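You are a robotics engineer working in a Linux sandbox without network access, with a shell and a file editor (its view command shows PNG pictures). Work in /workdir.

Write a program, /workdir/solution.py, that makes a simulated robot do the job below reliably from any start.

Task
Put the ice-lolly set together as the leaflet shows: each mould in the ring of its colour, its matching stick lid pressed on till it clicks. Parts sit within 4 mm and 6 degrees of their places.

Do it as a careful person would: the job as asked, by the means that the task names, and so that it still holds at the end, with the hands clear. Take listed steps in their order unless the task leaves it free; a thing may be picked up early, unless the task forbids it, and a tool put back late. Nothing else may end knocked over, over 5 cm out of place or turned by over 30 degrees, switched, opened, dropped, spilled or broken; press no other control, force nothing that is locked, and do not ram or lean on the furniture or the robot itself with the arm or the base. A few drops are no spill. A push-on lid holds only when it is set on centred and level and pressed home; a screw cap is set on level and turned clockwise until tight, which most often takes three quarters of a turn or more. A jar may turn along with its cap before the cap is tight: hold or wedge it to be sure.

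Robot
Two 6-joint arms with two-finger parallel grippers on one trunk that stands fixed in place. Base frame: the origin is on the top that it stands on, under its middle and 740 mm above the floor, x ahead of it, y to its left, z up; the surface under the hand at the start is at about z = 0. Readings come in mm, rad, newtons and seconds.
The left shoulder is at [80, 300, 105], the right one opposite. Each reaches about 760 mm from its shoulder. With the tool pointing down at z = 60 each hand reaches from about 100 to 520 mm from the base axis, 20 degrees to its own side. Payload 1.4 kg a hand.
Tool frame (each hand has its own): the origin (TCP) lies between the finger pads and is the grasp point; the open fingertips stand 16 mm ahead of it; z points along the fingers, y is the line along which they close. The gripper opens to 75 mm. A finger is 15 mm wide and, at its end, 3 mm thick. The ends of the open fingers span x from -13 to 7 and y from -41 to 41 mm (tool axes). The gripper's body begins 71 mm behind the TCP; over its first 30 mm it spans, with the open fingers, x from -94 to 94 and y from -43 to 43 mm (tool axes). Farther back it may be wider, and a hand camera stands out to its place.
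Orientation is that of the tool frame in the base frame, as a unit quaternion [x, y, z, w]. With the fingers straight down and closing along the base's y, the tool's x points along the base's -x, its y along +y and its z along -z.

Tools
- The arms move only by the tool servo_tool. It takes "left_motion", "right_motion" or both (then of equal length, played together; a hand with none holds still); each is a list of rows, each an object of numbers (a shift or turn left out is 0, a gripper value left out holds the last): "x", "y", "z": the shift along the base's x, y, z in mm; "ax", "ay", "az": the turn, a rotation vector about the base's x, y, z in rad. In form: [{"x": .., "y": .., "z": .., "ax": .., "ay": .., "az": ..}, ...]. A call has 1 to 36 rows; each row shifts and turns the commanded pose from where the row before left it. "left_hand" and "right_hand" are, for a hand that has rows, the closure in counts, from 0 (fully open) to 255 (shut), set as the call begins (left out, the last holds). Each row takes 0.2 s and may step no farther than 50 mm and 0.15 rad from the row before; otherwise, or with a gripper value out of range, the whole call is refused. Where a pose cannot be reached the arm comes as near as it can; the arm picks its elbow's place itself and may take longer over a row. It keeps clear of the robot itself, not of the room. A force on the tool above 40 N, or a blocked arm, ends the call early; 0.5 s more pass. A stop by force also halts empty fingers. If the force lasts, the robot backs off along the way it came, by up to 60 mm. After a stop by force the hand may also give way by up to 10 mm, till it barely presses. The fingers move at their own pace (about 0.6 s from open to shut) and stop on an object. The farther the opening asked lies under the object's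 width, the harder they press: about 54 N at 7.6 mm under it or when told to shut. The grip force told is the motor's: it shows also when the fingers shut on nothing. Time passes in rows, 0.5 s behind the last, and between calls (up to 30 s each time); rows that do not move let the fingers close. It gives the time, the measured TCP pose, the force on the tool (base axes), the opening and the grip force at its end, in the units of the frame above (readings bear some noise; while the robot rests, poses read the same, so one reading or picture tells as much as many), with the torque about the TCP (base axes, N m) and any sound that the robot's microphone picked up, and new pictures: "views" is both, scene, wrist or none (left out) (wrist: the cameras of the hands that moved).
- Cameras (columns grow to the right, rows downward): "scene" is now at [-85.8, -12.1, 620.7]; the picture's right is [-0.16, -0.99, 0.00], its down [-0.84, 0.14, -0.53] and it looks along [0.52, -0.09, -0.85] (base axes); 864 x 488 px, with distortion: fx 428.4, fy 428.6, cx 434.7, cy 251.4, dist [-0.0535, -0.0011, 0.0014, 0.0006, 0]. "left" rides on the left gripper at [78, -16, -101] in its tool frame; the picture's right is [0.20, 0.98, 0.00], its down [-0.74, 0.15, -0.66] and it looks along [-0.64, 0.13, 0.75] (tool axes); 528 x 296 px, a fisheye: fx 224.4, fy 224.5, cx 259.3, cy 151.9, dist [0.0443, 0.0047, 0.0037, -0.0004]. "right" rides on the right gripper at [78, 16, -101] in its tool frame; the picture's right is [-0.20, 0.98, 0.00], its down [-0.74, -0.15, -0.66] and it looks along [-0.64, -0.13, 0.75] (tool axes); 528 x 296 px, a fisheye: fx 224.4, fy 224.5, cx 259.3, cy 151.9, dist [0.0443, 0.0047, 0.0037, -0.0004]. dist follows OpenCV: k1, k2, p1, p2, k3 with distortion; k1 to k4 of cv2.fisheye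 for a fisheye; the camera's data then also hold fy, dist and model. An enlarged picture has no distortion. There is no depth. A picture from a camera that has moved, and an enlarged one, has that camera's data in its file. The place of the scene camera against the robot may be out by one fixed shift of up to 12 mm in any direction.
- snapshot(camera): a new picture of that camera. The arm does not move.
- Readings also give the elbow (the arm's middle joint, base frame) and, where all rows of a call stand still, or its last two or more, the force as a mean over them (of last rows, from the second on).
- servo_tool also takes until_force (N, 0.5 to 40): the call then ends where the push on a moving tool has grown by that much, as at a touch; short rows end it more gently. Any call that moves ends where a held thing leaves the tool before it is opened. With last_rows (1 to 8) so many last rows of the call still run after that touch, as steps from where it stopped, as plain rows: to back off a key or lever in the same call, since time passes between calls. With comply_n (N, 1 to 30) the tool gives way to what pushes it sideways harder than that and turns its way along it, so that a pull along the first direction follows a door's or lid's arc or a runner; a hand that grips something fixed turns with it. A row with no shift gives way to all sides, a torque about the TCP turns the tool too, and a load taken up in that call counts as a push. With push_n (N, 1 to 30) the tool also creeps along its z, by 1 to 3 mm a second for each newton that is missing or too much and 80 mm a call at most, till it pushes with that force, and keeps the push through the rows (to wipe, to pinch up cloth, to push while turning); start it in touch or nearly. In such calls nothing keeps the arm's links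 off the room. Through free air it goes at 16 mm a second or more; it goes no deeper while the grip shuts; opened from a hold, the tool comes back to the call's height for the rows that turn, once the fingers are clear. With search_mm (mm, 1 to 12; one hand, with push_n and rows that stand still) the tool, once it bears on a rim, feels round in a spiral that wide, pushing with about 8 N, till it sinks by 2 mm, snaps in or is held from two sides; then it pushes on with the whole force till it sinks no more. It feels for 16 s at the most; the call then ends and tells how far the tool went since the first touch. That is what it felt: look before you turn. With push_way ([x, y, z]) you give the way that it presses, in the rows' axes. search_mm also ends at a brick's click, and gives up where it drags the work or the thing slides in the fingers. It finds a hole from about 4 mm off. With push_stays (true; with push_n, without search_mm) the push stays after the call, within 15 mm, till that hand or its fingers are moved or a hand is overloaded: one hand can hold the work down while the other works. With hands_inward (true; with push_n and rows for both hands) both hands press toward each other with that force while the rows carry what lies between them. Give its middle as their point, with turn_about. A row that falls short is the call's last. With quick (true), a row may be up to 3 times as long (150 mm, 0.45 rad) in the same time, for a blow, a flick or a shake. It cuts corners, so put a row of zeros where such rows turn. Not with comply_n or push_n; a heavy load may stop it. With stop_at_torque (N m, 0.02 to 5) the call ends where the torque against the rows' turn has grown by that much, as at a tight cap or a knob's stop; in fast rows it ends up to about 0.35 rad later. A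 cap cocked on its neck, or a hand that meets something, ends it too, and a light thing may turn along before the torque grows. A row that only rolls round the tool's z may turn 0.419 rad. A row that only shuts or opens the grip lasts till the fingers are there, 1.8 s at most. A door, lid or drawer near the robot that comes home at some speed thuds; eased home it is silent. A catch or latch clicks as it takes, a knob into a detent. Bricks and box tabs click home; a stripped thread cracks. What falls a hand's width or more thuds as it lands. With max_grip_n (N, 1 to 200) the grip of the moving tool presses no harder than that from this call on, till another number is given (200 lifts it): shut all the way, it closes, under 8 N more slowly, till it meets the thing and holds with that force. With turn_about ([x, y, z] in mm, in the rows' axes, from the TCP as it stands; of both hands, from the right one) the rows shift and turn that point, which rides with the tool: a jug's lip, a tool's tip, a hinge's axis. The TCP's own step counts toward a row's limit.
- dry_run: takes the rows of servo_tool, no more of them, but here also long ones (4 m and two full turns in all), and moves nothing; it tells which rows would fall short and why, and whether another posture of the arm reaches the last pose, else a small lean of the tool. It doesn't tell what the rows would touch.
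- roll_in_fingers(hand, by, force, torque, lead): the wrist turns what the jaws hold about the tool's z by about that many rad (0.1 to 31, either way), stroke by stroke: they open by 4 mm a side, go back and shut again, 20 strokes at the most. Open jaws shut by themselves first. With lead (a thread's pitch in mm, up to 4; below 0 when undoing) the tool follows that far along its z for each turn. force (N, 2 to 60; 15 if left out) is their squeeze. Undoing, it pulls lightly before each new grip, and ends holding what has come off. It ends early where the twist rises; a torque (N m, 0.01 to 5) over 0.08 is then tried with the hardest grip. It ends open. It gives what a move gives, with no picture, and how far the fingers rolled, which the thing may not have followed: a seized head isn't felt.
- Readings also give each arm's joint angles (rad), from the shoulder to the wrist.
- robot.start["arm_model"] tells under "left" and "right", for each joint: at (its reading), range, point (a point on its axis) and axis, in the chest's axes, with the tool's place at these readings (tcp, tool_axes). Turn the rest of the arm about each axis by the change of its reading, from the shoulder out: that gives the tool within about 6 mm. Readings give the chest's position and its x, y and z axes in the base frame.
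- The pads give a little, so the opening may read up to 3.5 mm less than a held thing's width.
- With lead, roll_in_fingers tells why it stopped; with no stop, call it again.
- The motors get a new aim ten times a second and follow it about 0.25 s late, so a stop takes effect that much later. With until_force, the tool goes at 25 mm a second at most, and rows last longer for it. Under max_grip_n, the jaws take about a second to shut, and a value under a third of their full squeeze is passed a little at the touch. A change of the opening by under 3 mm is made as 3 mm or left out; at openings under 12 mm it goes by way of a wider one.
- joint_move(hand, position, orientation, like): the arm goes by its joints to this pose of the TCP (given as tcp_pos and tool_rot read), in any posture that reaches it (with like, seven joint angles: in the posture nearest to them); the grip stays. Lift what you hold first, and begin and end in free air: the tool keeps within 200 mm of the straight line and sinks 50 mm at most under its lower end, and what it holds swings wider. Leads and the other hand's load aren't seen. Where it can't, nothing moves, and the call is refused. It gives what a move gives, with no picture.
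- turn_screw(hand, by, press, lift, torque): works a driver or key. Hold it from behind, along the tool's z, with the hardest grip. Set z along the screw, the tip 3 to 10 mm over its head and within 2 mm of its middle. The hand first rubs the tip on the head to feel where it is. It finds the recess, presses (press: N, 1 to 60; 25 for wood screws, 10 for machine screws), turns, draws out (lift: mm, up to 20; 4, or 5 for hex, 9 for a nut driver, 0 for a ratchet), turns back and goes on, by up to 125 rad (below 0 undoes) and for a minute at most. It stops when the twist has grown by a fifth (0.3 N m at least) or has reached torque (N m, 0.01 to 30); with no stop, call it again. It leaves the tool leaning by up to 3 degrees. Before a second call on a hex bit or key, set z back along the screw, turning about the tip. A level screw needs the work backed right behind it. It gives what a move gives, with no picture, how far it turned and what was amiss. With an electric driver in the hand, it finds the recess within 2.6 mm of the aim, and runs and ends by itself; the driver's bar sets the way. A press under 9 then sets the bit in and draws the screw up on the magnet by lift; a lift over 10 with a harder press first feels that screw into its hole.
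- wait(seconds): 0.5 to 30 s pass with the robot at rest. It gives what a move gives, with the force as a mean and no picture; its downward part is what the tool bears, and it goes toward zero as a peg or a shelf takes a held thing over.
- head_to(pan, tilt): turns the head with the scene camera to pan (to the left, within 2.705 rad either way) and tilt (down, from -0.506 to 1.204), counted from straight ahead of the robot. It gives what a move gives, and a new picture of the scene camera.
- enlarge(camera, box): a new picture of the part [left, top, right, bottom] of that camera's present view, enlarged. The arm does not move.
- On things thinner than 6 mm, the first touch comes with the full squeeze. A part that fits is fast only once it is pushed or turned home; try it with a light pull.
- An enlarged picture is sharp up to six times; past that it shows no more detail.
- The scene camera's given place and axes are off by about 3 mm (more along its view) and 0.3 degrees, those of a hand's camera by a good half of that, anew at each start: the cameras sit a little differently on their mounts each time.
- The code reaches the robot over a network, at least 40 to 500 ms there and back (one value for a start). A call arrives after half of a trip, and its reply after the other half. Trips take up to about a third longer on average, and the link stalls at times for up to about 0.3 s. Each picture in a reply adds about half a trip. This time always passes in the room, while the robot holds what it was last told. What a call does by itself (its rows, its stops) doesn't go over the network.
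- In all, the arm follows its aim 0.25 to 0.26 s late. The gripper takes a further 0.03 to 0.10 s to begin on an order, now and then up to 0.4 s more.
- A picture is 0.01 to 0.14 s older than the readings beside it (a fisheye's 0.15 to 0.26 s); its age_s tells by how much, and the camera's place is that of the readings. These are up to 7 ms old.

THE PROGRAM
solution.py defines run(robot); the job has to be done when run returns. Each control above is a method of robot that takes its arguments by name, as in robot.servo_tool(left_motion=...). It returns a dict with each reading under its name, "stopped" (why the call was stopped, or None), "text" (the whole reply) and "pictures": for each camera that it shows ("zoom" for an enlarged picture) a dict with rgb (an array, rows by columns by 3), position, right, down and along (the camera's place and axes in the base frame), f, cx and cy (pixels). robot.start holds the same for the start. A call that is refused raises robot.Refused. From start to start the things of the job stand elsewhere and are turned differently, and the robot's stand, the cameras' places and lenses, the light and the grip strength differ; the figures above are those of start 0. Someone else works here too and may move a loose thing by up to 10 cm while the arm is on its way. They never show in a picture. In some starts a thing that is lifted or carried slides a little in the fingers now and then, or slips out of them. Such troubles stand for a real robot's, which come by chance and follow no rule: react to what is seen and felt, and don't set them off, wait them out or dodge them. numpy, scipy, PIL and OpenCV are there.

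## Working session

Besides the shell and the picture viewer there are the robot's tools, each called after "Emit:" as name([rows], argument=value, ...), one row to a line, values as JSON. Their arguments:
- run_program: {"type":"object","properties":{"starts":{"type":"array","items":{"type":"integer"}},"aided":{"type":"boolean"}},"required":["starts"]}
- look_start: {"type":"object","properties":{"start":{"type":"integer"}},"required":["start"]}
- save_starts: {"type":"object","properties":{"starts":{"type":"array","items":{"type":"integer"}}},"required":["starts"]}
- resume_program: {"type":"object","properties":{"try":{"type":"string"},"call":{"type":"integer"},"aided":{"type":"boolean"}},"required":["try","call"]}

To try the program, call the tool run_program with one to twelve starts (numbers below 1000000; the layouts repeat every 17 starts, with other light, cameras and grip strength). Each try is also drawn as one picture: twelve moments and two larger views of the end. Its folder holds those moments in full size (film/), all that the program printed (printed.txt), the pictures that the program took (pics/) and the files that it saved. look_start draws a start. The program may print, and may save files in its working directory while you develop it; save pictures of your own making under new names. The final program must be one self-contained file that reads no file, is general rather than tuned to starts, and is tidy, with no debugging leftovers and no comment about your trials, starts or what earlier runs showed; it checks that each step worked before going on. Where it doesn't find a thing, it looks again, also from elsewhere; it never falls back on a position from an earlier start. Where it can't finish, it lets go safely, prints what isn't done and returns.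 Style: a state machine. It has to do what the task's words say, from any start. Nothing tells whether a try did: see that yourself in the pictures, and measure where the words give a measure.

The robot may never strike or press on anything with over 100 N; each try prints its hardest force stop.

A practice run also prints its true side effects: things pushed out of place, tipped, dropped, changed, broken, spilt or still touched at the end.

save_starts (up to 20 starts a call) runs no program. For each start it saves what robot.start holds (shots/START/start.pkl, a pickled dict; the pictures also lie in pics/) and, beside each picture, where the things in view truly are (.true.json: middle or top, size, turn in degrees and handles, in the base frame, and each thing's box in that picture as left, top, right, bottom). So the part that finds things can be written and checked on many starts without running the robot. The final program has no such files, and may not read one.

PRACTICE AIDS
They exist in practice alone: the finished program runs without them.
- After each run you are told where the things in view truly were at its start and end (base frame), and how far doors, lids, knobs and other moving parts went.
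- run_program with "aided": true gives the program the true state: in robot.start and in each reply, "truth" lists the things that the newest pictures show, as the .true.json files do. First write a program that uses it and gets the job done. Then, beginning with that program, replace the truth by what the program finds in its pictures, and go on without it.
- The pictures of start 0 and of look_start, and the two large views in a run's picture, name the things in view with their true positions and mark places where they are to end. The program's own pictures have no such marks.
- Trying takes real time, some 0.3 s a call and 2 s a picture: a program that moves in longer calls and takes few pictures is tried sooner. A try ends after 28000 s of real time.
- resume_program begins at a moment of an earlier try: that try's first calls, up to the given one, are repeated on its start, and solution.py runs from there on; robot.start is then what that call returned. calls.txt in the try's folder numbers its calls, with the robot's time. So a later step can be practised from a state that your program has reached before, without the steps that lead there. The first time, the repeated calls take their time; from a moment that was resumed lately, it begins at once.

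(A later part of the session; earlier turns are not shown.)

```bash
cd /workdir && cat src/p4_finding.py; cat t13b.py; cat dev.py | head -220
```

```text
# ---------------------------------------------------------------------------
# Finding the furniture, the stand and the plate in a picture of the whole table
# ---------------------------------------------------------------------------

ON_TABLE = (8, 8, 0.01, 1e-5, 1e-5, 0.1)


def dots(start, end, spacing=12.0):
    return np.linspace(start, end, 2 + int(norm(np.subtract(end, start)) / spacing))


def border(box, grow, spacing=20.0):
    """Points round the upper face of a box, that far outside its edge."""
    (a, b, _), (c, d, z) = box.low - grow, box.high + (grow, grow, 0)
    corners = [(a, b, z), (c, b, z), (c, d, z), (a, d, z)]
    return np.vstack([dots(corners[k - 1], corners[k], spacing) for k in range(4)])


def search_level(view, feature, wanted, unwanted, centre, spans, steps):
    """The level pose at which a feature image is highest on some points and lowest on others."""
    probes = np.vstack([wanted, unwanted])
    weights = np.r_[np.full(len(wanted), 1 / len(wanted)), np.full(len(unwanted), -1 / len(unwanted))]
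    feature = cv2.GaussianBlur(feature.astype(np.float32), (0, 0), 1.5)
    steps = np.array(steps, float)
    for _ in range(4):
        xs, ys, yaws = (c + np.arange(-s, s + 1e-6, d) for c, s, d in zip(centre, spans, steps))
        grid = np.array(list(product(xs, ys, [0.0])))
        scores = np.array([view.sample(feature, view.project(grid[:, None] + apply(spin(2, yaw), probes))) @ weights
                           for yaw in yaws])
        k, n = np.unravel_index(scores.argmax(), scores.shape)
        centre, spans, steps = (grid[n, 0], grid[n, 1], yaws[k]), 1.5 * steps * (np.array(spans) > 0), steps / 2
    return flat_pose(centre[0], centre[1], 0, centre[2]), float(scores.max())


def find_table(view):
    """The table's corner between the two walls."""
    bare = (view.hsv[..., 1] < 0.08) & (view.hsv[..., 2] > 0.3)
    inside, outside = ([*dots((-g, g, 0), (-g, 1100, 0), 40), *dots((-g, g, 0), (-500, g, 0), 25)] for g in (9, -9))
    return Thing("table", search_level(view, bare, inside, outside, (780, -700, 0), (160, 260, 0), (10, 10, 1))[0])


def find_leaflet(view):
    """The leaflet, by the lines between its panels."""
    grey = view.image.mean(-1)
    lines = cv2.morphologyEx(cv2.GaussianBlur(grey, (0, 0), 1), cv2.MORPH_BLACKHAT, np.ones((9, 9)))
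    lines = cv2.dilate(np.clip(lines / (grey + 0.1), 0, 0.1) * 10, np.ones((3, 3)))
    tilt = MODELS["leaflet"][0][2]

    def grid(shift):
        upright = [dots((0, y + shift, 10), (0, y + shift, 200), 24) for y in np.linspace(-203, 203, 5)]
        level = [dots((0, -200, z + shift), (0, 200, z + shift), 24) for z in (8, 136)]
        return apply(tilt, np.vstack(upright + level))

    T, _ = search_level(view, lines, grid(0), grid(9), (590, -30, 0), (110, 260, rad(12)), (5, 5, rad(2)))
    panels_off = [(*apply(T, y * EY)[:2], yaw_of(T)) for y in np.linspace(-203, 203, 5)]
    T, score = max((search_level(view, lines, grid(0), grid(9), centre, (24, 12, rad(6)), (2, 2, rad(0.75)))
                    for centre in panels_off), key=lambda result: result[1])
    return Thing("leaflet", T) if score > 0.15 else None


def find_basket(view):
    """The washing basket, roughly by the cloth in it and then by its bright rim."""
    cloth = blobs(view.mask("teal") * (view.hsv[..., 1] > 0.5), (view.focal[0] / 25) ** 2)
    if not cloth:
        return None
    points = view.on_level(cloth[0][::20], 90)
    centre = (np.median(points[:, 0]) + 20, np.percentile(points[:, 1], 1) + 70, 0)
    grey = np.minimum(view.image.min(-1), 1.2)
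    ridges = np.minimum(cv2.morphologyEx(cv2.GaussianBlur(grey, (0, 0), 1), cv2.MORPH_TOPHAT, np.ones((15, 15))), 0.12)

    def rim(grow):
        points = border(MODELS["basket"][0][1], grow, 10.0) - 2 * EZ
        return points[np.any(np.abs(points[:, :2]) < (125, 45), axis=1)]

    return Thing("basket", search_level(view, ridges, rim(-4), rim(3), centre, (90, 30, rad(15)), (3, 3, rad(1.5)))[0])


def find_rack(view, kind, side):
    thing = Thing(kind, HERE)
    board, roof = thing.members[0][1], thing.members[1][1]
    centre = (360, side * 290, 0)
    eye = view.T[:3, 3] - centre
    inside = np.vstack([border(board, -8), border(roof, -8)])
    outside = np.vstack([border(board, 14) - (0, 0, 8), border(roof, 14)])
    beside = np.all([np.isinf(box.ray_hit(HERE, eye, unit(outside - eye))) for _, box, _ in thing.members], 0)
    thing.T, score = search_level(view, view.mask("teal") * (view.hsv[..., 1] < 0.5), inside, outside[beside],
                                  centre, (140, 260, rad(36)), (14, 14, rad(6)))
    thing.T = fit_thing(thing, view, ON_TABLE, 10).T
    return thing if score > 0.3 else None


def levelling(view, racks):
    """The small move of the camera that puts the racks on the table top; rounded edges make them look 1 mm lower."""
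    if not racks:
        return HERE
    feet = np.array([fit_thing(rack, view, (10, 10, 15, 0.003, 0.003, 0.05), 10).T[:3, 3] for rack in racks])
    middle = feet.mean(0)
    across = feet[:, 1] - middle[1]
    slope = across @ feet[:, 2] / (across @ across + 200.0 ** 2)
    return shifted(turned(HERE, -slope * EX, middle), -(middle[2] + 1) * EZ)


def centring(view):
    """The small move of the camera that puts the arms' dark foot plates where they stand."""
    def rim(grow):
        points = np.vstack([apply(T, border(foot, grow, 8.0)) for _, foot, T in MODELS["robot"][1:]])
        return points[np.abs(points[:, 1]) < 255]

    dark = np.clip(0.8 - view.hsv[..., 2], 0, 0.4)
    return inv(search_level(view, dark, rim(-1.5), rim(1.5), (0, 0, 0), (22, 22, rad(0.8)), (2, 2, rad(0.4)))[0])


def steel_outline(view, T):
    """The stand's edge against the table, looked for near where the pose puts it."""
    hull = cv2.convexHull(np.float32(view.project(MODELS["stand"][0][1].corners(T)[0])))[:, 0].astype(float)
    sides = [(dots(a, b, 6)[2:-2], unit(b - a)) for a, b in zip(hull, np.roll(hull, -1, 0))]
    points = np.vstack([p for p, _ in sides])
    normals = np.vstack([np.tile((d[1], -d[0]), (len(p), 1)) for p, d in sides])
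    steps = np.arange(-12, 16, 0.5)
    pixels = points[:, None] + steps[:, None] * normals[:, None]
    grey, saturation = view.sample(view.image, pixels).mean(-1), view.sample(view.hsv, pixels)[..., 1]
    beyond = np.min([np.roll(grey, -k, 1) for k in range(3, 13)], 0)
    rise = (beyond - np.roll(grey, 3, 1))[:, 3:-13]
    rows, at = np.arange(len(points)), rise.argmax(1) + 3
    window = at[:, None] + np.arange(-3, 6)
    near = grey[rows[:, None], window]
    share = np.clip((near - near[:, :1]) / (near[:, -1:] - near[:, :1] + 1e-6), 0, 1)
    points = points + (steps[window[:, -1]] - 0.5 * (share.sum(1) - 0.5))[:, None] * normals
    good = (rise.max(1) > 0.1) & (saturation[rows, at + 8] < 0.1) & (saturation[rows, at - 3] < 0.3) & view.shows(points)
    return view.grazing(points[good], normals[good])


def pin_contrast(view, T, x, radius):
    """How sharply the sides and the top of a pin of that radius show at that end of the stand."""
    top = apply(T, (x, 0, PIN_TOP))
    toward = unit((top - view.T[:3, 3]) * (1, 1, 0))
    turns = np.r_[np.full(6, -np.pi / 2), np.linspace(-1.2, 1.2, 6), np.full(6, np.pi / 2)]
    outward = np.cos(turns)[:, None] * toward + np.sin(turns)[:, None] * np.cross(EZ, toward)
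    drop = np.r_[np.linspace(13, 3, 6), np.full(6, 2.0), np.linspace(3, 13, 6)]
    best = 0.0
    for shift in product(np.arange(-1.5, 1.6, 0.5), repeat=2):
        rims = top + (*shift, 0) - drop[:, None] * EZ + np.multiply.outer((radius - 0.8, radius + 0.8), outward)
        inner, outer = view.sample(view.image, view.project(rims)).mean(-1)
        best = max(best, float(np.mean(np.sqrt(np.abs(np.log((inner + 0.02) / (outer + 0.02)))))))
    return best


def fit_stand(view, T):
    for scales in ((6, 4, 2, 1), (1, 0.7, 0.5)):
        fit = fit_body(MODELS["stand"][:1], T, {"steel": steel_outline(view, T)}, ON_TABLE, scales)
        T = fit.T
    return fit


def thick_pin_lead(view, T):
    """Positive if the thick pin is at the +x end of the pose."""
    return sum(np.sign(x) * (pin_contrast(view, T, x, PIN_RADII[1]) - pin_contrast(view, T, x, PIN_RADII[0]))
               for x in (-PIN_X, PIN_X))


def find_stand(view):
    _, saturation, value = np.moveaxis(view.hsv, -1, 0)
    dark = np.clip(0.95 - value, 0, 0.45) * (saturation < 0.25) * (1 - view.mask("teal")) * (value > 0.15)
    base = MODELS["stand"][0][1]
    T, _ = search_level(view, dark, np.vstack([border(base, -9), border(base, -40)]), border(base, 12),
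                        (330, -50, 0), (150, 280, rad(90)), (14, 14, rad(7.5)))
    fit = fit_stand(view, T)
    if fit.count < 50:
        return None
    return Thing("stand", fit.T if thick_pin_lead(view, fit.T) > 0 else fit.T @ spin(2, np.pi))


def blobs(mask, least):
    """The pixels (column, row) of each connected patch of a mask, the largest first."""
    _, labels, stats, _ = cv2.connectedComponentsWithStats(mask)
    return [np.argwhere(labels[top:top + height, left:left + width] == k)[:, ::-1] + (left, top)
            for k, (left, top, width, height, area) in sorted(enumerate(stats), key=lambda item: -item[1][4])
            if k and area >= least]


def find_plate(view):
    """The plate, by the pair of coloured patches that best explains its other rings."""
    turns = np.linspace(0, 2 * np.pi, 12, endpoint=False)
    band = 23 * np.c_[np.cos(turns), np.sin(turns), 0 * turns]
    middles = {colour: [(p.min(0) + p.max(0)) / 2 for p in blobs(view.mask(colour), (view.focal[0] / 70) ** 2)[:4]]
               for colour in COLOURS}
    best, most = None, 0.0
    for (first, second), z in product(combinations(COLOURS, 2), (12, PLATE_TOP)):
        step = np.subtract(RINGS[second], RINGS[first])
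        for pixels in product(middles[first], middles[second]):
            a, b = view.on_level(pixels, z)
            if abs(norm(b - a) / norm(step) - 1) < 0.12:
                T = pose((a + b) / 2, EZ * (np.arctan2(*(b - a)[1::-1]) - np.arctan2(*step[::-1])))
                T = T @ pose((*-np.add(RINGS[first], RINGS[second]) / 2, 0))
                seen = sum(view.sample(view.mask(colour), view.project(apply(T, band + (*xy, 0)))[None]).mean()
                           for colour, xy in RINGS.items())
                if seen > most:
                    best, most = T, seen
    if most < 2.0:
        return None
    plate = Thing("plate", best)
    plate.T = fit_thing(plate, view, (15, 15, 25, 0.15, 0.15, 0.15)).T
    return plate


# ---------------------------------------------------------------------------
# Finding moulds and lids
# ---------------------------------------------------------------------------

AT_REST = (12, 12, 0.7, 0.012, 0.012, 0.3)
LEANING = (8, 8, 3, 0.25, 0.25, 0.25)
NEARBY = (4, 4, 3, 0.04, 0.04, 0.12)


def surfaces(things):
    """The level faces that something can lie on."""
    return [(shape, T) for thing in things if thing.kind in ("table", "mould rack", "lid rack", "stand", "plate")
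            for _, shape, T in thing.placed() if isinstance(shape, Box) and min(shape.half[:2]) > 50]


def resting_pose(kind, tilt, yaw):
    """A part's pose on a level face at z = 0, with its middle over the origin."""
    part = Thing(kind, spin(2, yaw) @ spin(1, rad(tilt)))
    return shifted(part.T, -np.r_[part.middle()[:2], part.shape.lowest(part.T)[2]])


RESTING = {kind: [resting_pose(kind, tilt, yaw) for tilt in tilts
                  for yaw in (np.arange(20) * np.pi / 10 if tilt % 180 else [0.0])]
           for kind, tilts in (("mould", (0, 73, 86.3, 180)), ("lid", (71, 112.4, 127)))}
SKINS = {kind: shape.skin(4.0) for kind, shape in SHAPES.items() if kind in KINDS}


def alike(A, B, distance, angle):
    """Whether two poses of a round part are nearly the same."""
    return norm(A[:3, 3] - B[:3, 3]) < distance and angle_between(A[:3, 2], B[:3, 2]) < angle


class Sight:
    """A view with what is known to stand in it, to tell where a part should show and does not."""

    STRIDE = 4

    def __init__(self, view, things, halo=2):
        self.view, self.things = view, things
        grid = np.stack(np.meshgrid(*(np.arange(0, n, self.STRIDE) for n in view.size)), -1)
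        rays = view.rays(grid)
        boxes = [(shape, T) for thing in things if thing.kind not in ("table", "robot")
                 for _, shape, T in thing.placed() if isinstance(shape, Box) and apply(T, shape.high)[2] > 20]
        depth = np.min([np.full(len(rays), 1e4)] + [box.ray_hit(T, view.T[:3, 3], rays) for box, T in boxes], 0)
        self.depth = cv2.erode(np.float32(depth.reshape(grid.shape[:2])), np.ones((2, 2)))
        self.furniture = Obstacles([member for thing in things if not thing.shape for member in thing.placed()])
        coloured = np.any([view.mask(colour) for colour in COLOURS], 0)
        hiding = coloured | (view.hsv[..., 2] < 0.3) & (view.mask("teal") == 0)
        self.bare = 1 - cv2.dilate(hiding.astype(np.uint8), np.ones((2 * halo + 1,) * 2))

    def missing(self, points, pixels):
        """Which points ought to be in plain sight where there is only background."""
        view = self.view
        free = view.sample(self.depth, pixels / self.STRIDE) + 3 > norm(points - view.T[:3, 3])
        return free & view.shows(pixels) & (view.sample(self.bare, pixels) > 0)

    def unexplained(self, colour, slack=3.0):
        """The patches of a colour over the table that lie farther than slack (mm) from all known things."""
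        view = self.view
        known = [member for thing in self.things for member in thing.placed() if member[0] == colour]
        mask = view.mask(colour) * (1 - view.covered(known, 1 + int(slack * view.focal[0] / view.T[2, 3] / 1.4)))
        paper = view.covered([member for thing in self.things if thing.kind == "leaflet" for member in thing.placed()])
        _, labels = cv2.connectedComponents(mask)
        rows, columns = np.nonzero(mask * (1 - paper))
        wanted = np.zeros(labels.max() + 1, np.uint8)
        if len(rows):
            top, T = surfaces(thing for thing in self.things if thing.kind == "table")[0]
            over_table = top.distance(apply(inv(T), view.on_level(np.c_[columns, rows], -15))) < -12
            wanted[labels[rows[over_table], columns[over_table]]] = 1
        return cv2.morphologyEx(wanted[labels], cv2.MORPH_OPEN, np.ones((2, 2)))

    def agreement(self, part, mask):
        """How many pixels of the part show in the mask, and how many should but do not."""
        view = self.view
        patch, low = view.silhouette(part.placed())
        pixels = np.argwhere(patch)[::3, ::-1] + low
        if len(pixels) == 0:
            return 0.0, 0.0
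        points = view.T[:3, 3] + (norm(part.middle() - view.T[:3, 3]) + 5) * view.rays(pixels)
        return 3.0 * mask[pixels[:, 1], pixels[:, 0]].sum(), 3.0 * self.missing(points[None], pixels[None]).sum()

    def confirms(self, thing):
        """Whether nothing in the view speaks against a thing being where it is believed to be."""
< truncated lines 291-301 >
...n fit.count > 20 and fit.share > 0.35 and distance < 4 and angle < 0.04

    def unrest(self, part):
        """How far a part is sunk into the furniture or, if it lies on its side, how far its rim floats."""
        skin = SKINS[part.kind]
        gaps = self.furniture.clearance(apply(part.T, skin)[:, None], 0.0, 10.0)
        floating = gaps[np.hypot(skin[:, 0], skin[:, 1]) > 20].min() if abs(part.T[2, 2]) < 0.9 else 0.0
        return max(-gaps.min(), 0.6 * floating)

    def guesses(self, kind, patch, mask, count):
        """Distinct resting poses that put the most of a part on a patch and the least on background."""
        view, shape = self.view, SHAPES[kind]
        eye, ray = view.T[:3, 3], view.rays(patch.mean(0))[0]
        across = axial_pose(eye, ray)[:3, :2]
        cells = np.stack(np.meshgrid(*[np.arange(-52, 53) * 2.0] * 2), -1) @ across.T
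        ranked = []
        for face, T in surfaces(self.things):
            level = apply(T, face.high * EZ)[2] + 22
            centre = view.on_level(patch.mean(0), level)[0]
            if level > eye[2] - 20 or face.distance(apply(inv(T), centre - 22 * EZ)) > 50:
                continue
            pixels = view.project(centre + cells)
            feature = np.float32(view.sample(mask, pixels) - 0.8 * self.missing(centre + cells, pixels))
            for rest in RESTING[kind]:
                rest = shifted(rest, centre - 22 * EZ)
                stamp = np.zeros((61, 61), np.float32)
                for corners in shape.corners(rest, 12):
                    flat = (corners - eye) @ across / ((corners - eye) @ ray)[:, None] * norm(centre - eye)
                    cv2.fillConvexPoly(stamp, cv2.convexHull(np.int32(flat * 4 + 240)), 1.0, shift=3)
                _, score, _, (column, row) = cv2.minMaxLoc(cv2.matchTemplate(feature, stamp, cv2.TM_CCORR))
                place = view.on_level(pixels[row + 30, column + 30], level)[0]
                if np.all(np.abs(apply(inv(T), place) - face.middle)[:2] < face.half[:2] + 10):
                    ranked.append((score / norm(centre - eye) ** 2 * (1 if rest[2, 2] < 0.99 else 1.1), shifted(rest, place - centre)))
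        chosen = []
        for _, T in sorted(ranked, key=lambda item: -item[0]):
            if len(chosen) < count and not any(alike(T, C, 9, 0.6) for C in chosen) and self.unrest(Thing(kind, T)) < 3.2:
                chosen.append(T)
        if kind == "lid":
            seats = [t.T @ pose((x, y, LID_RACK_TOP)) for t in self.things if t.kind == "lid rack" for x, y, _ in LID_HOLES]
            seats += [t.T for t in self.things if t.kind == "mould"]
            chosen += [T for T in seats if norm(np.cross(T[:3, 3] - eye, ray)) < 30]
        return chosen

    def locate(self, kind, colour, mask):
        """The best explanation of some of the mask by a part, at rest or leaning on something, and its merit (mm2)."""
        results = [(0.0, None, 0.0)]
        for patch in blobs(mask, 30)[:4]:
            for T in self.guesses(kind, patch, mask, 6):
                for slack, weight in ((AT_REST, 1.0), (LEANING, 0.85)):
                    part = Thing(kind, T, colour)
                    fit = fit_thing(part, self.view, slack, 12, self.things)
                    T = part.T = fit.T
                    shown, missing = self.agreement(part, mask)
                    merit = weight * (shown - 2 * missing) * (0.3 + 0.7 * fit.share) / max(1, self.unrest(part) - 1.5)
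                    results.append((merit, part, shown))
                    if fit.share > 0.85 or merit < 0.2 * max(result[0] for result in results):
                        break
        merit, part, shown = max(results, key=lambda result: result[0])
        if part:
            rival = max(m for m, other, _ in results if other is None or not alike(other.T, part.T, 14, 0.35))
            pixel = (norm(part.middle() - self.view.T[:3, 3]) / self.view.focal[0]) ** 2
            part.sure = shown * pixel > 700 and merit > max(1.1 * rival, 0.55 * shown)
            merit *= pixel
        return part, merit

    def find_parts(self, colour, kinds):
        """Those of a colour's missing parts that the view shows."""
        mask, found, kinds = self.unexplained(colour), [], list(kinds)
        while kinds:
            part, merit = max((self.locate(kind, colour, mask) for kind in kinds), key=lambda result: result[1])
            if merit < 25:
                break
            found.append(part)
            kinds.remove(part.kind)
            mask = mask * (1 - self.view.covered(part.placed(), 3))
        return found
import sys,time; sys.path.insert(0,'/workdir')
from core import *; import core
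from dv import undump
from scipy.optimize import differential_evolution
np.set_printoptions(precision=2,suppress=True,linewidth=200)
J=undump('runs/030_start13/'+sys.argv[1],None); J.planner.grips=Planner(J.arms,J.things).grips
for t in J.things: t.shape=SHAPES.get(t.kind); t.members=Thing(t.kind,t.T,t.colour).members
p=J.known('lid','yellow'); rack=J.known('lid rack')
if len(sys.argv)>2: J.things.remove(J.known('lid','green'))
def heavy(rate, limits, strides):
    low, high = np.array(limits, float).T; high[4]=13
    best = RANDOM.uniform(low, high, (100000, len(low)))
    best = best[np.argsort(rate(*best.T)[0])[:30]]
    for scale in np.geomspace(1.5, 0.05, 50):
        changes = RANDOM.normal(0, scale, (40,) + best.shape) * strides * (np.arange(40) > 0)[:, None, None]
        trials = np.clip(best + changes, low, high)
        best = trials[rate(*trials.reshape(-1, len(low)).T)[0].reshape(40, -1).argmin(0), np.arange(len(best))]
    r=rate(*best.T); k=np.argsort(r[0])[:3]; print(best[k])
    return zip(*r)
core.improved=heavy
arm=J.arms[1]
for sort in PINCHES['lid'][1:2]+PINCHES['lid'][3:]:
    t=time.time(); tr=sorted(pinches(J.planner.space(arm,p),p,*sort),key=lambda t:t[0]); x=tr[0]; q,room=arm.solve(x[2])
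    print(arm.hand,sort,np.array([t[0] for t in tr[:6]]),[bool(Stance(t[1],p,p.T,*t[2:])) for t in tr[:3]],tr[0][2][:3,2],tr[0][2][:3,0],tr[0][4],'room %.2f'%room,'gap',x[1].gaps(q[None],x[4],15.),x[1].plus(p.placed()).gaps(q[None],x[4],15.),f'{time.time()-t:.1f}')
"""Development wrapper: logs calls, states and fits to files in the run's folder."""
import sys, pickle, time, traceback, json, glob, os, copyreg
sys.path.insert(0,'/workdir')
import core
from core import *
from dv import overlay, undump
np.set_printoptions(precision=1,suppress=True,linewidth=200)
cv2.setNumThreads(1)
LOG=open('log.txt','w'); TRACK=open('track.txt','w')
def log(*a): print(*a,file=LOG,flush=True)
class Proxy:
    def __init__(s,robot,n=0): s.r=robot; s.start=robot.start; s.Refused=robot.Refused; s.n=n; s.truth={}; s.note(robot.start); s.t=0
    def note(s,rep):
        t=rep.get('truth') or []
        for o in (t['things'] if isinstance(t,dict) else t):
            old=s.truth.get(o['name']); s.truth[o['name']]=o
            if old and 'shirt' not in o['name'] and norm(np.subtract(o['centre'],old['centre']))>6 and not (JOB and JOB.part and tname(JOB.part)==o['name'] and JOB.hold is not None): log('  MOVED',o['name'],old['centre'],'->',o['centre'],'t',o.get('tilt'),'call',s.n)
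    def __getattr__(s,name):
        f=getattr(s.r,name)
        def call(**k):
            s.n+=1; rep=f(**k); s.note(rep)
            if name=='enlarge' and k['camera'] in HANDS:
                a=JOB.arms[HANDS.index(k['camera'])]; d=rep['pictures']['zoom']['position']-(forward(a.hand,a.q)@a.mount)[:3,3]
                if norm(d)>0.6: log('   #drift',d)
            if name=='servo_tool':
                s.t=rep['time']
                extra=[l for l in rep['text'].split('\n') if l and not l.startswith(('left_','right_','time','chest','head','truth')) and 'allow a turn' not in l and 'so far' not in l and l!=rep['stopped']]
                h='left' if 'left_motion' in k else 'right'; a=JOB.arms[HANDS.index(h)]
                q=joints_from_reading(h,rep[h+'_joint angles']); T=forward(h,q); qc=inverse(h,a.aim)[0]
                opts={x:v for x,v in k.items() if not x.endswith('motion')}
                who=sys._getframe(3).f_code.co_name; G=stepped(a.aim,-a.lead)
                print(json.dumps([h,who,JOB.hold is not None,a.q.tolist(),qc.tolist(),q.tolist(),rep[h+'_ft_force'],rep[h+'_torque']]),file=TRACK,flush=True)
                log(f"   #{s.n} t{rep['time']} {h[0]} {who} {len(k[h+'_motion'])} {opts or ''} off",T[:3,3]-G[:3,3],f"{np.degrees(apart(T,G)[1]):.1f}d F",rep[h+'_ft_force'],'gap',rep[h+'_finger_gap'],*(['T',rep[h+'_torque'],[(o['centre'],o['tilt']) for n,o in s.truth.items() if n.startswith(JOB.part.colour)]] if who=='push' else []),*(['**',rep['stopped'],extra] if extra or rep['stopped'] else []))
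            return rep
        return call
JOB=None; FITS=[0]
def tname(t): return {'plate':'white rack plate','stand':'steel lolly stand'}.get(t.kind) or f"{t.colour} {'lolly mould' if t.kind=='mould' else 'stick lid'}"
def brief(t): return f"{t.name} {t.middle()} t{np.degrees(np.arccos(np.clip(t.T[2,2],-1,1))):.0f}{'' if t.sure else ' unsure'}"
_assess=Job.assess; CASES=open('cases.pkl','wb')
_fit=core.fit_thing
def fit_thing_kept(*a,**k):
    f=_fit(*a,**k); fit_thing_kept.last=(a[0],f); return f
core.fit_thing=fit_thing_kept
def assess(self,thing,view,slack,reach=12.0):
    T,merit=_assess(self,thing,view,slack,reach); shown,f=fit_thing_kept.last
    k=1
    while sys._getframe(k).f_code.co_name in('measured','locate','ring_in'): k+=1
    who=sys._getframe(k).f_code.co_name; o=self.robot.truth.get(tname(thing))
    pickle.dump(dict(call=self.robot.n,who=who,T=view.T,white=self.white if view.size[0]>600 else self.arm.white,thing=(thing.kind,thing.T,thing.colour),slack=slack,reach=reach,clicked=set(self.clicked),
        things=[(t.kind,t.T,t.colour,t.seated) for t in self.things if t is not thing],truth=o,tool=self.arm.tool()),CASES); CASES.flush()
    if who=='likeliest':
        fr=sys._getframe(k); trials=fr.f_locals['trials']; HOLDS_.append((merit*trials[len(HOLDS_)][3],thing.T,shown,f))
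        if len(HOLDS_)<len(trials): return T,merit
        j=int(np.argmax([h[0] for h in HOLDS_])); m,_,shown,f=HOLDS_[j]; before=HOLDS_[0][1]; who=sys._getframe(k+1).f_code.co_name+f'[{j}]'; HOLDS_.clear()
    else: m,before=merit,thing.T
    FITS[0]+=1; n=FITS[0]
    turn=angle_between(f.T[:3,2],before[:3,2]) if thing.shape else apart(f.T,before)[1]
    tr=f"| vs truth {(thing.middle(f.T)+(11*EZ if thing.kind=='plate' else 0))-o['centre']} t{o['tilt']}" if o else ''
    log(f"  fit{n} {who} {thing.name} at",f.T[:3,3],f"t{np.degrees(np.arccos(min(1,f.T[2,2]))):.1f} moved",f.T[:3,3]-before[:3,3],f"{np.degrees(turn):.1f}d n={f.count} share={f.share:.2f}{'' if m else ' REJECTED'}",tr)
    cv2.imwrite(f'fit{n:03d}.jpg',overlay(view,[(s,T) for c,s,T in shown.placed(f.T) if c in HUES]),[1,80])
    return T,merit
Job.assess=assess; HOLDS_=[]
_conf=Sight.confirms
def confirms(self,thing):
    r=_conf(self,thing)
    if not r:
        FITS[0]+=1; log(f'  fit{FITS[0]} NOT CONFIRMED',brief(thing),self.agreement(thing,self.view.mask(thing.colour)) if thing.shape else '')
        cv2.imwrite(f'fit{FITS[0]:03d}.jpg',overlay(self.view,[(s,T) for c,s,T in thing.placed()]),[1,80])
    return r
Sight.confirms=confirms
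_fp=Sight.find_parts
def find_parts(self,colour,kinds):
    r=_fp(self,colour,kinds)
    if JOB.robot.n>15:
        for p in r: log('  found',brief(p))
    return r
Sight.find_parts=find_parts
_learn=Arm.learn
def learn(self,view,things,doubt):
    n=len(self.marks); m=_learn(self,view,things,doubt); FITS[0]+=1
    e=self.error
    log(f"  fit{FITS[0]} learn {self.hand} doubt {doubt:.0f} miss {m:.1f} marks +{len(self.marks)-n} q",self.q,'err',np.degrees(e[:6]),e[6:9])
    cv2.imwrite(f'fit{FITS[0]:03d}.jpg',overlay(view,[(s,T) for t in things for c,s,T in t.placed() if c in COLOURS and apply(inv(view.T),T[:3,3])[2]>60],2),[1,70])
    return m
Arm.learn=learn
RISK=[0]; _adopt=Job.adopt
def adopt(self,part,plan):
    m=_adopt(self,part,plan)
    if m: RISK[0]=m.risk
    return m
Job.adopt=adopt
def slim(cls,drop):
    def make(o): return (object.__new__,(cls,),{k:v for k,v in vars(o).items() if k not in drop})
    return make
class Pk(pickle.Pickler):
    dispatch_table={**copyreg.dispatch_table,View:slim(View,('image','hsv','masks','edges')),Planner:slim(Planner,('grips',))}
    def persistent_id(s,o): return 'robot' if isinstance(o,Proxy) else None
def dump(job,f): Pk(open(f,'wb')).dump(job)
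def wrap_state(name):
    f=getattr(Job,name)
    def g(self):
        t=time.process_time(); log(f"> {name} {self.part.name if self.part and name not in ('choose','check','survey') else ''} call {self.robot.n}")
        if name in SAVE_AT: dump(self,f'state_{self.robot.n}_{name}.pkl')
        try: r=f(self)
        except Exception as e: log('!!',name,repr(e)); dump(self,f'trouble_{self.robot.n}.pkl'); raise
        if name=='choose' and r and r.__name__=='reach':
            take,put=self.take,self.put; G=inv(take.part_T)@take.tool
            log(f"  PLAN {brief(self.part)} {take.arm.hand} w{take.width:.0f} lean {np.degrees(np.arctan2(np.hypot(G[0,2],G[1,2]),-G[2,2]))*np.sign(-G[2,0]):.0f} r{RISK[0]:.1f} to",
                *(['SEAT'] if self.to_seat else [put.part_T[:3,3],f"t{np.degrees(np.arccos(min(1,put.part_T[2,2]))):.0f}"] if put else ['RAKE' if take.rakes else 'PINCH']),'ways at',G[:3,3],'z',take.tool[:3,2].round(2).tolist(),*[np.round(w).astype(int).tolist() for w in (take.empty,take.loaded)+((put.loaded,put.empty) if put else ())],f'cpu {time.process_time()-t:.1f}')
            COUNT['carries']+=1
        if name=='verify': log('  VERIFIED' if self.part.seated else '  rests',brief(self.part))
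        if STOP and STOP(self,name): return None
        return r
    g.__name__=name; setattr(Job,name,g)
SAVE_AT=('choose','seat_lid','press','recover','seat_plate'); STOP=None; COUNT={'carries':0}
STATES=[n for n in 'begin check survey calibrate inspect search choose reach grasp carry lay_down seat_plate seat_mould seat_lid press release verify recover unload let_go finish give_up rake approach'.split() if hasattr(Job,n)]
for n in STATES: wrap_state(n)
def run(robot,resume=None,state=None):
    global JOB
    t=time.time()
    if resume:
        _,n,name=os.path.basename(resume)[:-4].split('_',2); P=Proxy(robot,int(n)); JOB=undump('/workdir/runs/'+resume,P)
        JOB.planner.grips=Planner(JOB.arms,JOB.things).grips
        for thing in JOB.things: thing.shape=SHAPES.get(thing.kind); thing.members=Thing(thing.kind,thing.T,thing.colour).members
    else: P=Proxy(robot); JOB=Job(P); name='begin'
    import builtins
    core.print=lambda *a: log('PRINT',*a)
    try: JOB.run(getattr(JOB,state or name))
    except Exception: log(traceback.format_exc()); print(traceback.format_exc()[-500:])
    print(f'calls {P.n} undone {len(JOB.undone())} carries {COUNT["carries"]} troubles {JOB.troubles} real {time.time()-t:.0f}s cpu {time.process_time():.0f}s')
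```

```bash
cd /workdir && grep -n "def confirms" -A 16 src/p4_finding.py; cat bench.py; cat t_rel.py; grep -h MOVED runs/0[23]*/log.txt | head -40
```

```text
289:    def confirms(self, thing):
290-        """Whether nothing in the view speaks against a thing being where it is believed to be."""
291-        if thing.shape:
292-            shown, missing = self.agreement(thing, self.view.mask(thing.colour))
293-            return missing <= 0.2 * shown + 0.1 * self.view.silhouette(thing.placed())[0].sum()
294-        if thing.kind == "plate":
295-            fit = fit_thing(thing, self.view, NEARBY, 8, self.things)
296-        elif thing.kind == "stand" and not any(other.seated for other in self.things):
297-            fit = fit_stand(self.view, thing.T)
298-        else:
299-            return True
300-        distance, angle = apart(fit.T, thing.T)
301-        return fit.count > 20 and fit.share > 0.35 and distance < 4 and angle < 0.04
302-
303-    def unrest(self, part):
304-        """How far a part is sunk into the furniture or, if it lies on its side, how far its rim floats."""
305-        skin = SKINS[part.kind]
import sys,glob,pickle,os; sys.path.insert(0,'/workdir')
import core
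from core import *
from dv import *
np.set_printoptions(precision=1,suppress=True,linewidth=200)
def cases(run):
    calls=[l.split() for l in open(run+'/calls.txt')]; n=[int(c[0]) for c in calls if c[3] in('head_to','enlarge','snapshot')]
    pics=[p for p in sorted(glob.glob(run+'/pics/*.png'),key=lambda p:int(os.path.basename(p).split('_')[0])) if '/000_' not in p]
    if len(n)!=len(pics): print(run,'mismatch',len(n),len(pics))
    P=dict(zip(n,pics)); f=open(run+'/cases.pkl','rb'); out=[]
    while True:
        try: c=pickle.load(f)
        except EOFError: return out
        c['pic']=P.get(c['call']); c['run']=run; out.append(c)
def view_of(c): return View(load(c['pic']),c['white'],c['T'])
def others(c):
    out=[]
    for k,T,col,s in c['things']: t=Thing(k,T,col); t.seated=s; out.append(t)
    return out
def pairs(runs):
    out=[]
    for run in sorted(sum((glob.glob(f'runs/{r}_start*') for r in runs),[])):
        if not os.path.exists(run+'/cases.pkl'): continue
        C=cases(run)
        for i,c in enumerate(C):
            if c['who']=='seat_lid' and c['truth'] and C[i-4]['truth']: out.append((C[i-4],c))
    return out
import re,glob,sys,numpy as np
rows=[]
for f in sorted(sum((glob.glob(f'runs/{r}_start*/log.txt') for r in sys.argv[1:]),[])):
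    L=open(f).read().split('\n'); lean=0; last=None
    for i,l in enumerate(L):
        m=re.search(r'PLAN.*lean (-?\d+)',l)
        if m: lean=int(m.group(1))
        m=re.search(r'fit(\d+) (measure_hold\[\d\]|seat_lid) .*moved \[(.*?)\].*share=([\d.]+).*vs truth \[(.*?)\]',l)
        if m:
            e=np.array(m.group(5).split(),float)
            if m.group(2)=='seat_lid':
                nxt=next(x for x in L[i:] if x.startswith(('> ','!!')))
                rows.append((lean,np.hypot(*(last[0]-e)[:2]),np.hypot(*last[0][:2]),np.hypot(*e[:2]),last[1],float(m.group(4)),np.hypot(*np.array(m.group(3).split(),float)[:2]),nxt.startswith('!!')))
            last=e,float(m.group(4))
R=np.array(rows)
for lo,hi in ((-90,20),(20,40),(40,55),(55,70),(70,99)):
    r=R[(R[:,0]>=lo)&(R[:,0]<hi)]
    if len(r): print(lo,hi,'n',len(r),'rel med/90%%/max %.1f %.1f %.1f'%tuple(np.percentile(r[:,1],[50,90,100])),'lid %.1f mould %.1f shares %.2f %.2f moved %.1f'%tuple(np.median(r[:,2:7],0)),'fails',int(r[:,7].sum()))
  MOVED orange lolly mould [391.0, -81.0, 69.0] -> [391.0, -82.0, 55.0] t 0 call 130
  MOVED red lolly mould [391.0, -18.0, 69.0] -> [392.0, -18.0, 55.0] t 0 call 164
  MOVED blue lolly mould [300.0, -78.0, 69.0] -> [300.0, -79.0, 56.0] t 8 call 233
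  MOVED yellow stick lid [560.0, -406.0, 24.0] -> [565.0, -406.0, 29.0] t 111 call 315
  MOVED red lolly mould [238.0, -132.0, 63.0] -> [240.0, -132.0, 56.0] t 7 call 162
  MOVED green lolly mould [327.0, -154.0, 68.0] -> [328.0, -154.0, 55.0] t 0 call 293
  MOVED leaflet [677.0, -127.0, 133.0] -> [688.0, -124.0, 133.0] t 0 call 488
  MOVED green stick lid [288.0, -309.0, 28.0] -> [236.0, -327.0, 32.0] t 112 call 558
  MOVED leaflet [688.0, -124.0, 133.0] -> [695.0, -121.0, 133.0] t 0 call 604
  MOVED yellow stick lid [586.0, -457.0, 17.0] -> [582.0, -463.0, 19.0] t 75 call 243
  MOVED blue lolly mould [349.0, -126.0, 68.0] -> [349.0, -124.0, 56.0] t 17 call 561
  MOVED green lolly mould [401.0, -89.0, 68.0] -> [402.0, -89.0, 56.0] t 12 call 604
  MOVED red lolly mould [291.0, 113.0, 68.0] -> [292.0, 113.0, 55.0] t 0 call 133
  MOVED blue lolly mould [311.0, 3.0, 66.0] -> [311.0, 3.0, 55.0] t 0 call 181
  MOVED blue lolly mould [311.0, 3.0, 55.0] -> [312.0, 6.0, 63.0] t 13 call 203
  MOVED blue lolly mould [312.0, 6.0, 63.0] -> [310.0, 3.0, 55.0] t 1 call 230
  MOVED washing basket [360.0, 555.0, 45.0] -> [371.0, 556.0, 45.0] t 0 call 276
    if old and norm(np.subtract(o['centre'],old['centre']))>6 and not (JOB and JOB.part and tname(JOB.part)==o['name'] and JOB.hold is not None): log('  MOVED',o['name'],old['centre'],'->',o['centre'],'t',o['tilt'],'call',s.n)
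  MOVED blue lolly mould [287.0, 13.0, 68.0] -> [285.0, 15.0, 55.0] t 0 call 168
  MOVED yellow lolly mould [181.0, -52.0, 19.0] -> [189.0, -65.0, 19.0] t 86 call 80
  MOVED orange lolly mould [391.0, -81.0, 69.0] -> [391.0, -81.0, 55.0] t 0 call 116
  MOVED red lolly mould [392.0, -18.0, 70.0] -> [392.0, -18.0, 55.0] t 0 call 139
  MOVED purple lolly mould [508.0, 0.0, 19.0] -> [455.0, -53.0, 19.0] t 86 call 157
  MOVED purple lolly mould [299.0, -145.0, 62.0] -> [300.0, -146.0, 55.0] t 0 call 214
  MOVED blue lolly mould [300.0, -80.0, 68.0] -> [299.0, -82.0, 56.0] t 14 call 237
  MOVED red stick lid [704.0, -522.0, 24.0] -> [704.0, -528.0, 28.0] t 102 call 397
  MOVED orange lolly mould [324.0, -2.0, 67.0] -> [324.0, -1.0, 55.0] t 0 call 143
  MOVED yellow stick lid [420.0, -324.0, 32.0] -> [430.0, -329.0, 32.0] t 113 call 370
  MOVED yellow stick lid [431.0, -330.0, 32.0] -> [420.0, -326.0, 32.0] t 112 call 465
  MOVED blue stick lid [291.0, -285.0, 33.0] -> [298.0, -303.0, 32.0] t 112 call 525
  MOVED yellow lolly mould [268.0, -7.0, 63.0] -> [271.0, -8.0, 56.0] t 7 call 79
  MOVED orange lolly mould [254.0, -70.0, 64.0] -> [254.0, -70.0, 55.0] t 0 call 119
  MOVED green lolly mould [328.0, -153.0, 70.0] -> [329.0, -154.0, 55.0] t 0 call 215
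  MOVED yellow stick lid [455.0, -148.0, 24.0] -> [451.0, -159.0, 24.0] t 112 call 234
  MOVED yellow stick lid [151.0, -526.0, 20.0] -> [150.0, -517.0, 17.0] t 71 call 258
  MOVED green stick lid [418.0, -378.0, 56.0] -> [410.0, -377.0, 56.0] t 0 call 346
  MOVED right mould board [371.0, -378.0, 32.0] -> [363.0, -377.0, 32.0] t 0 call 346
  MOVED red stick lid [174.0, -452.0, 24.0] -> [169.0, -460.0, 24.0] t 112 call 359
  MOVED purple stick lid [473.0, 0.0, 17.0] -> [487.0, -88.0, 17.0] t 71 call 439
  MOVED leaflet [679.0, -128.0, 133.0] -> [686.0, -127.0, 133.0] t 0 call 487
```

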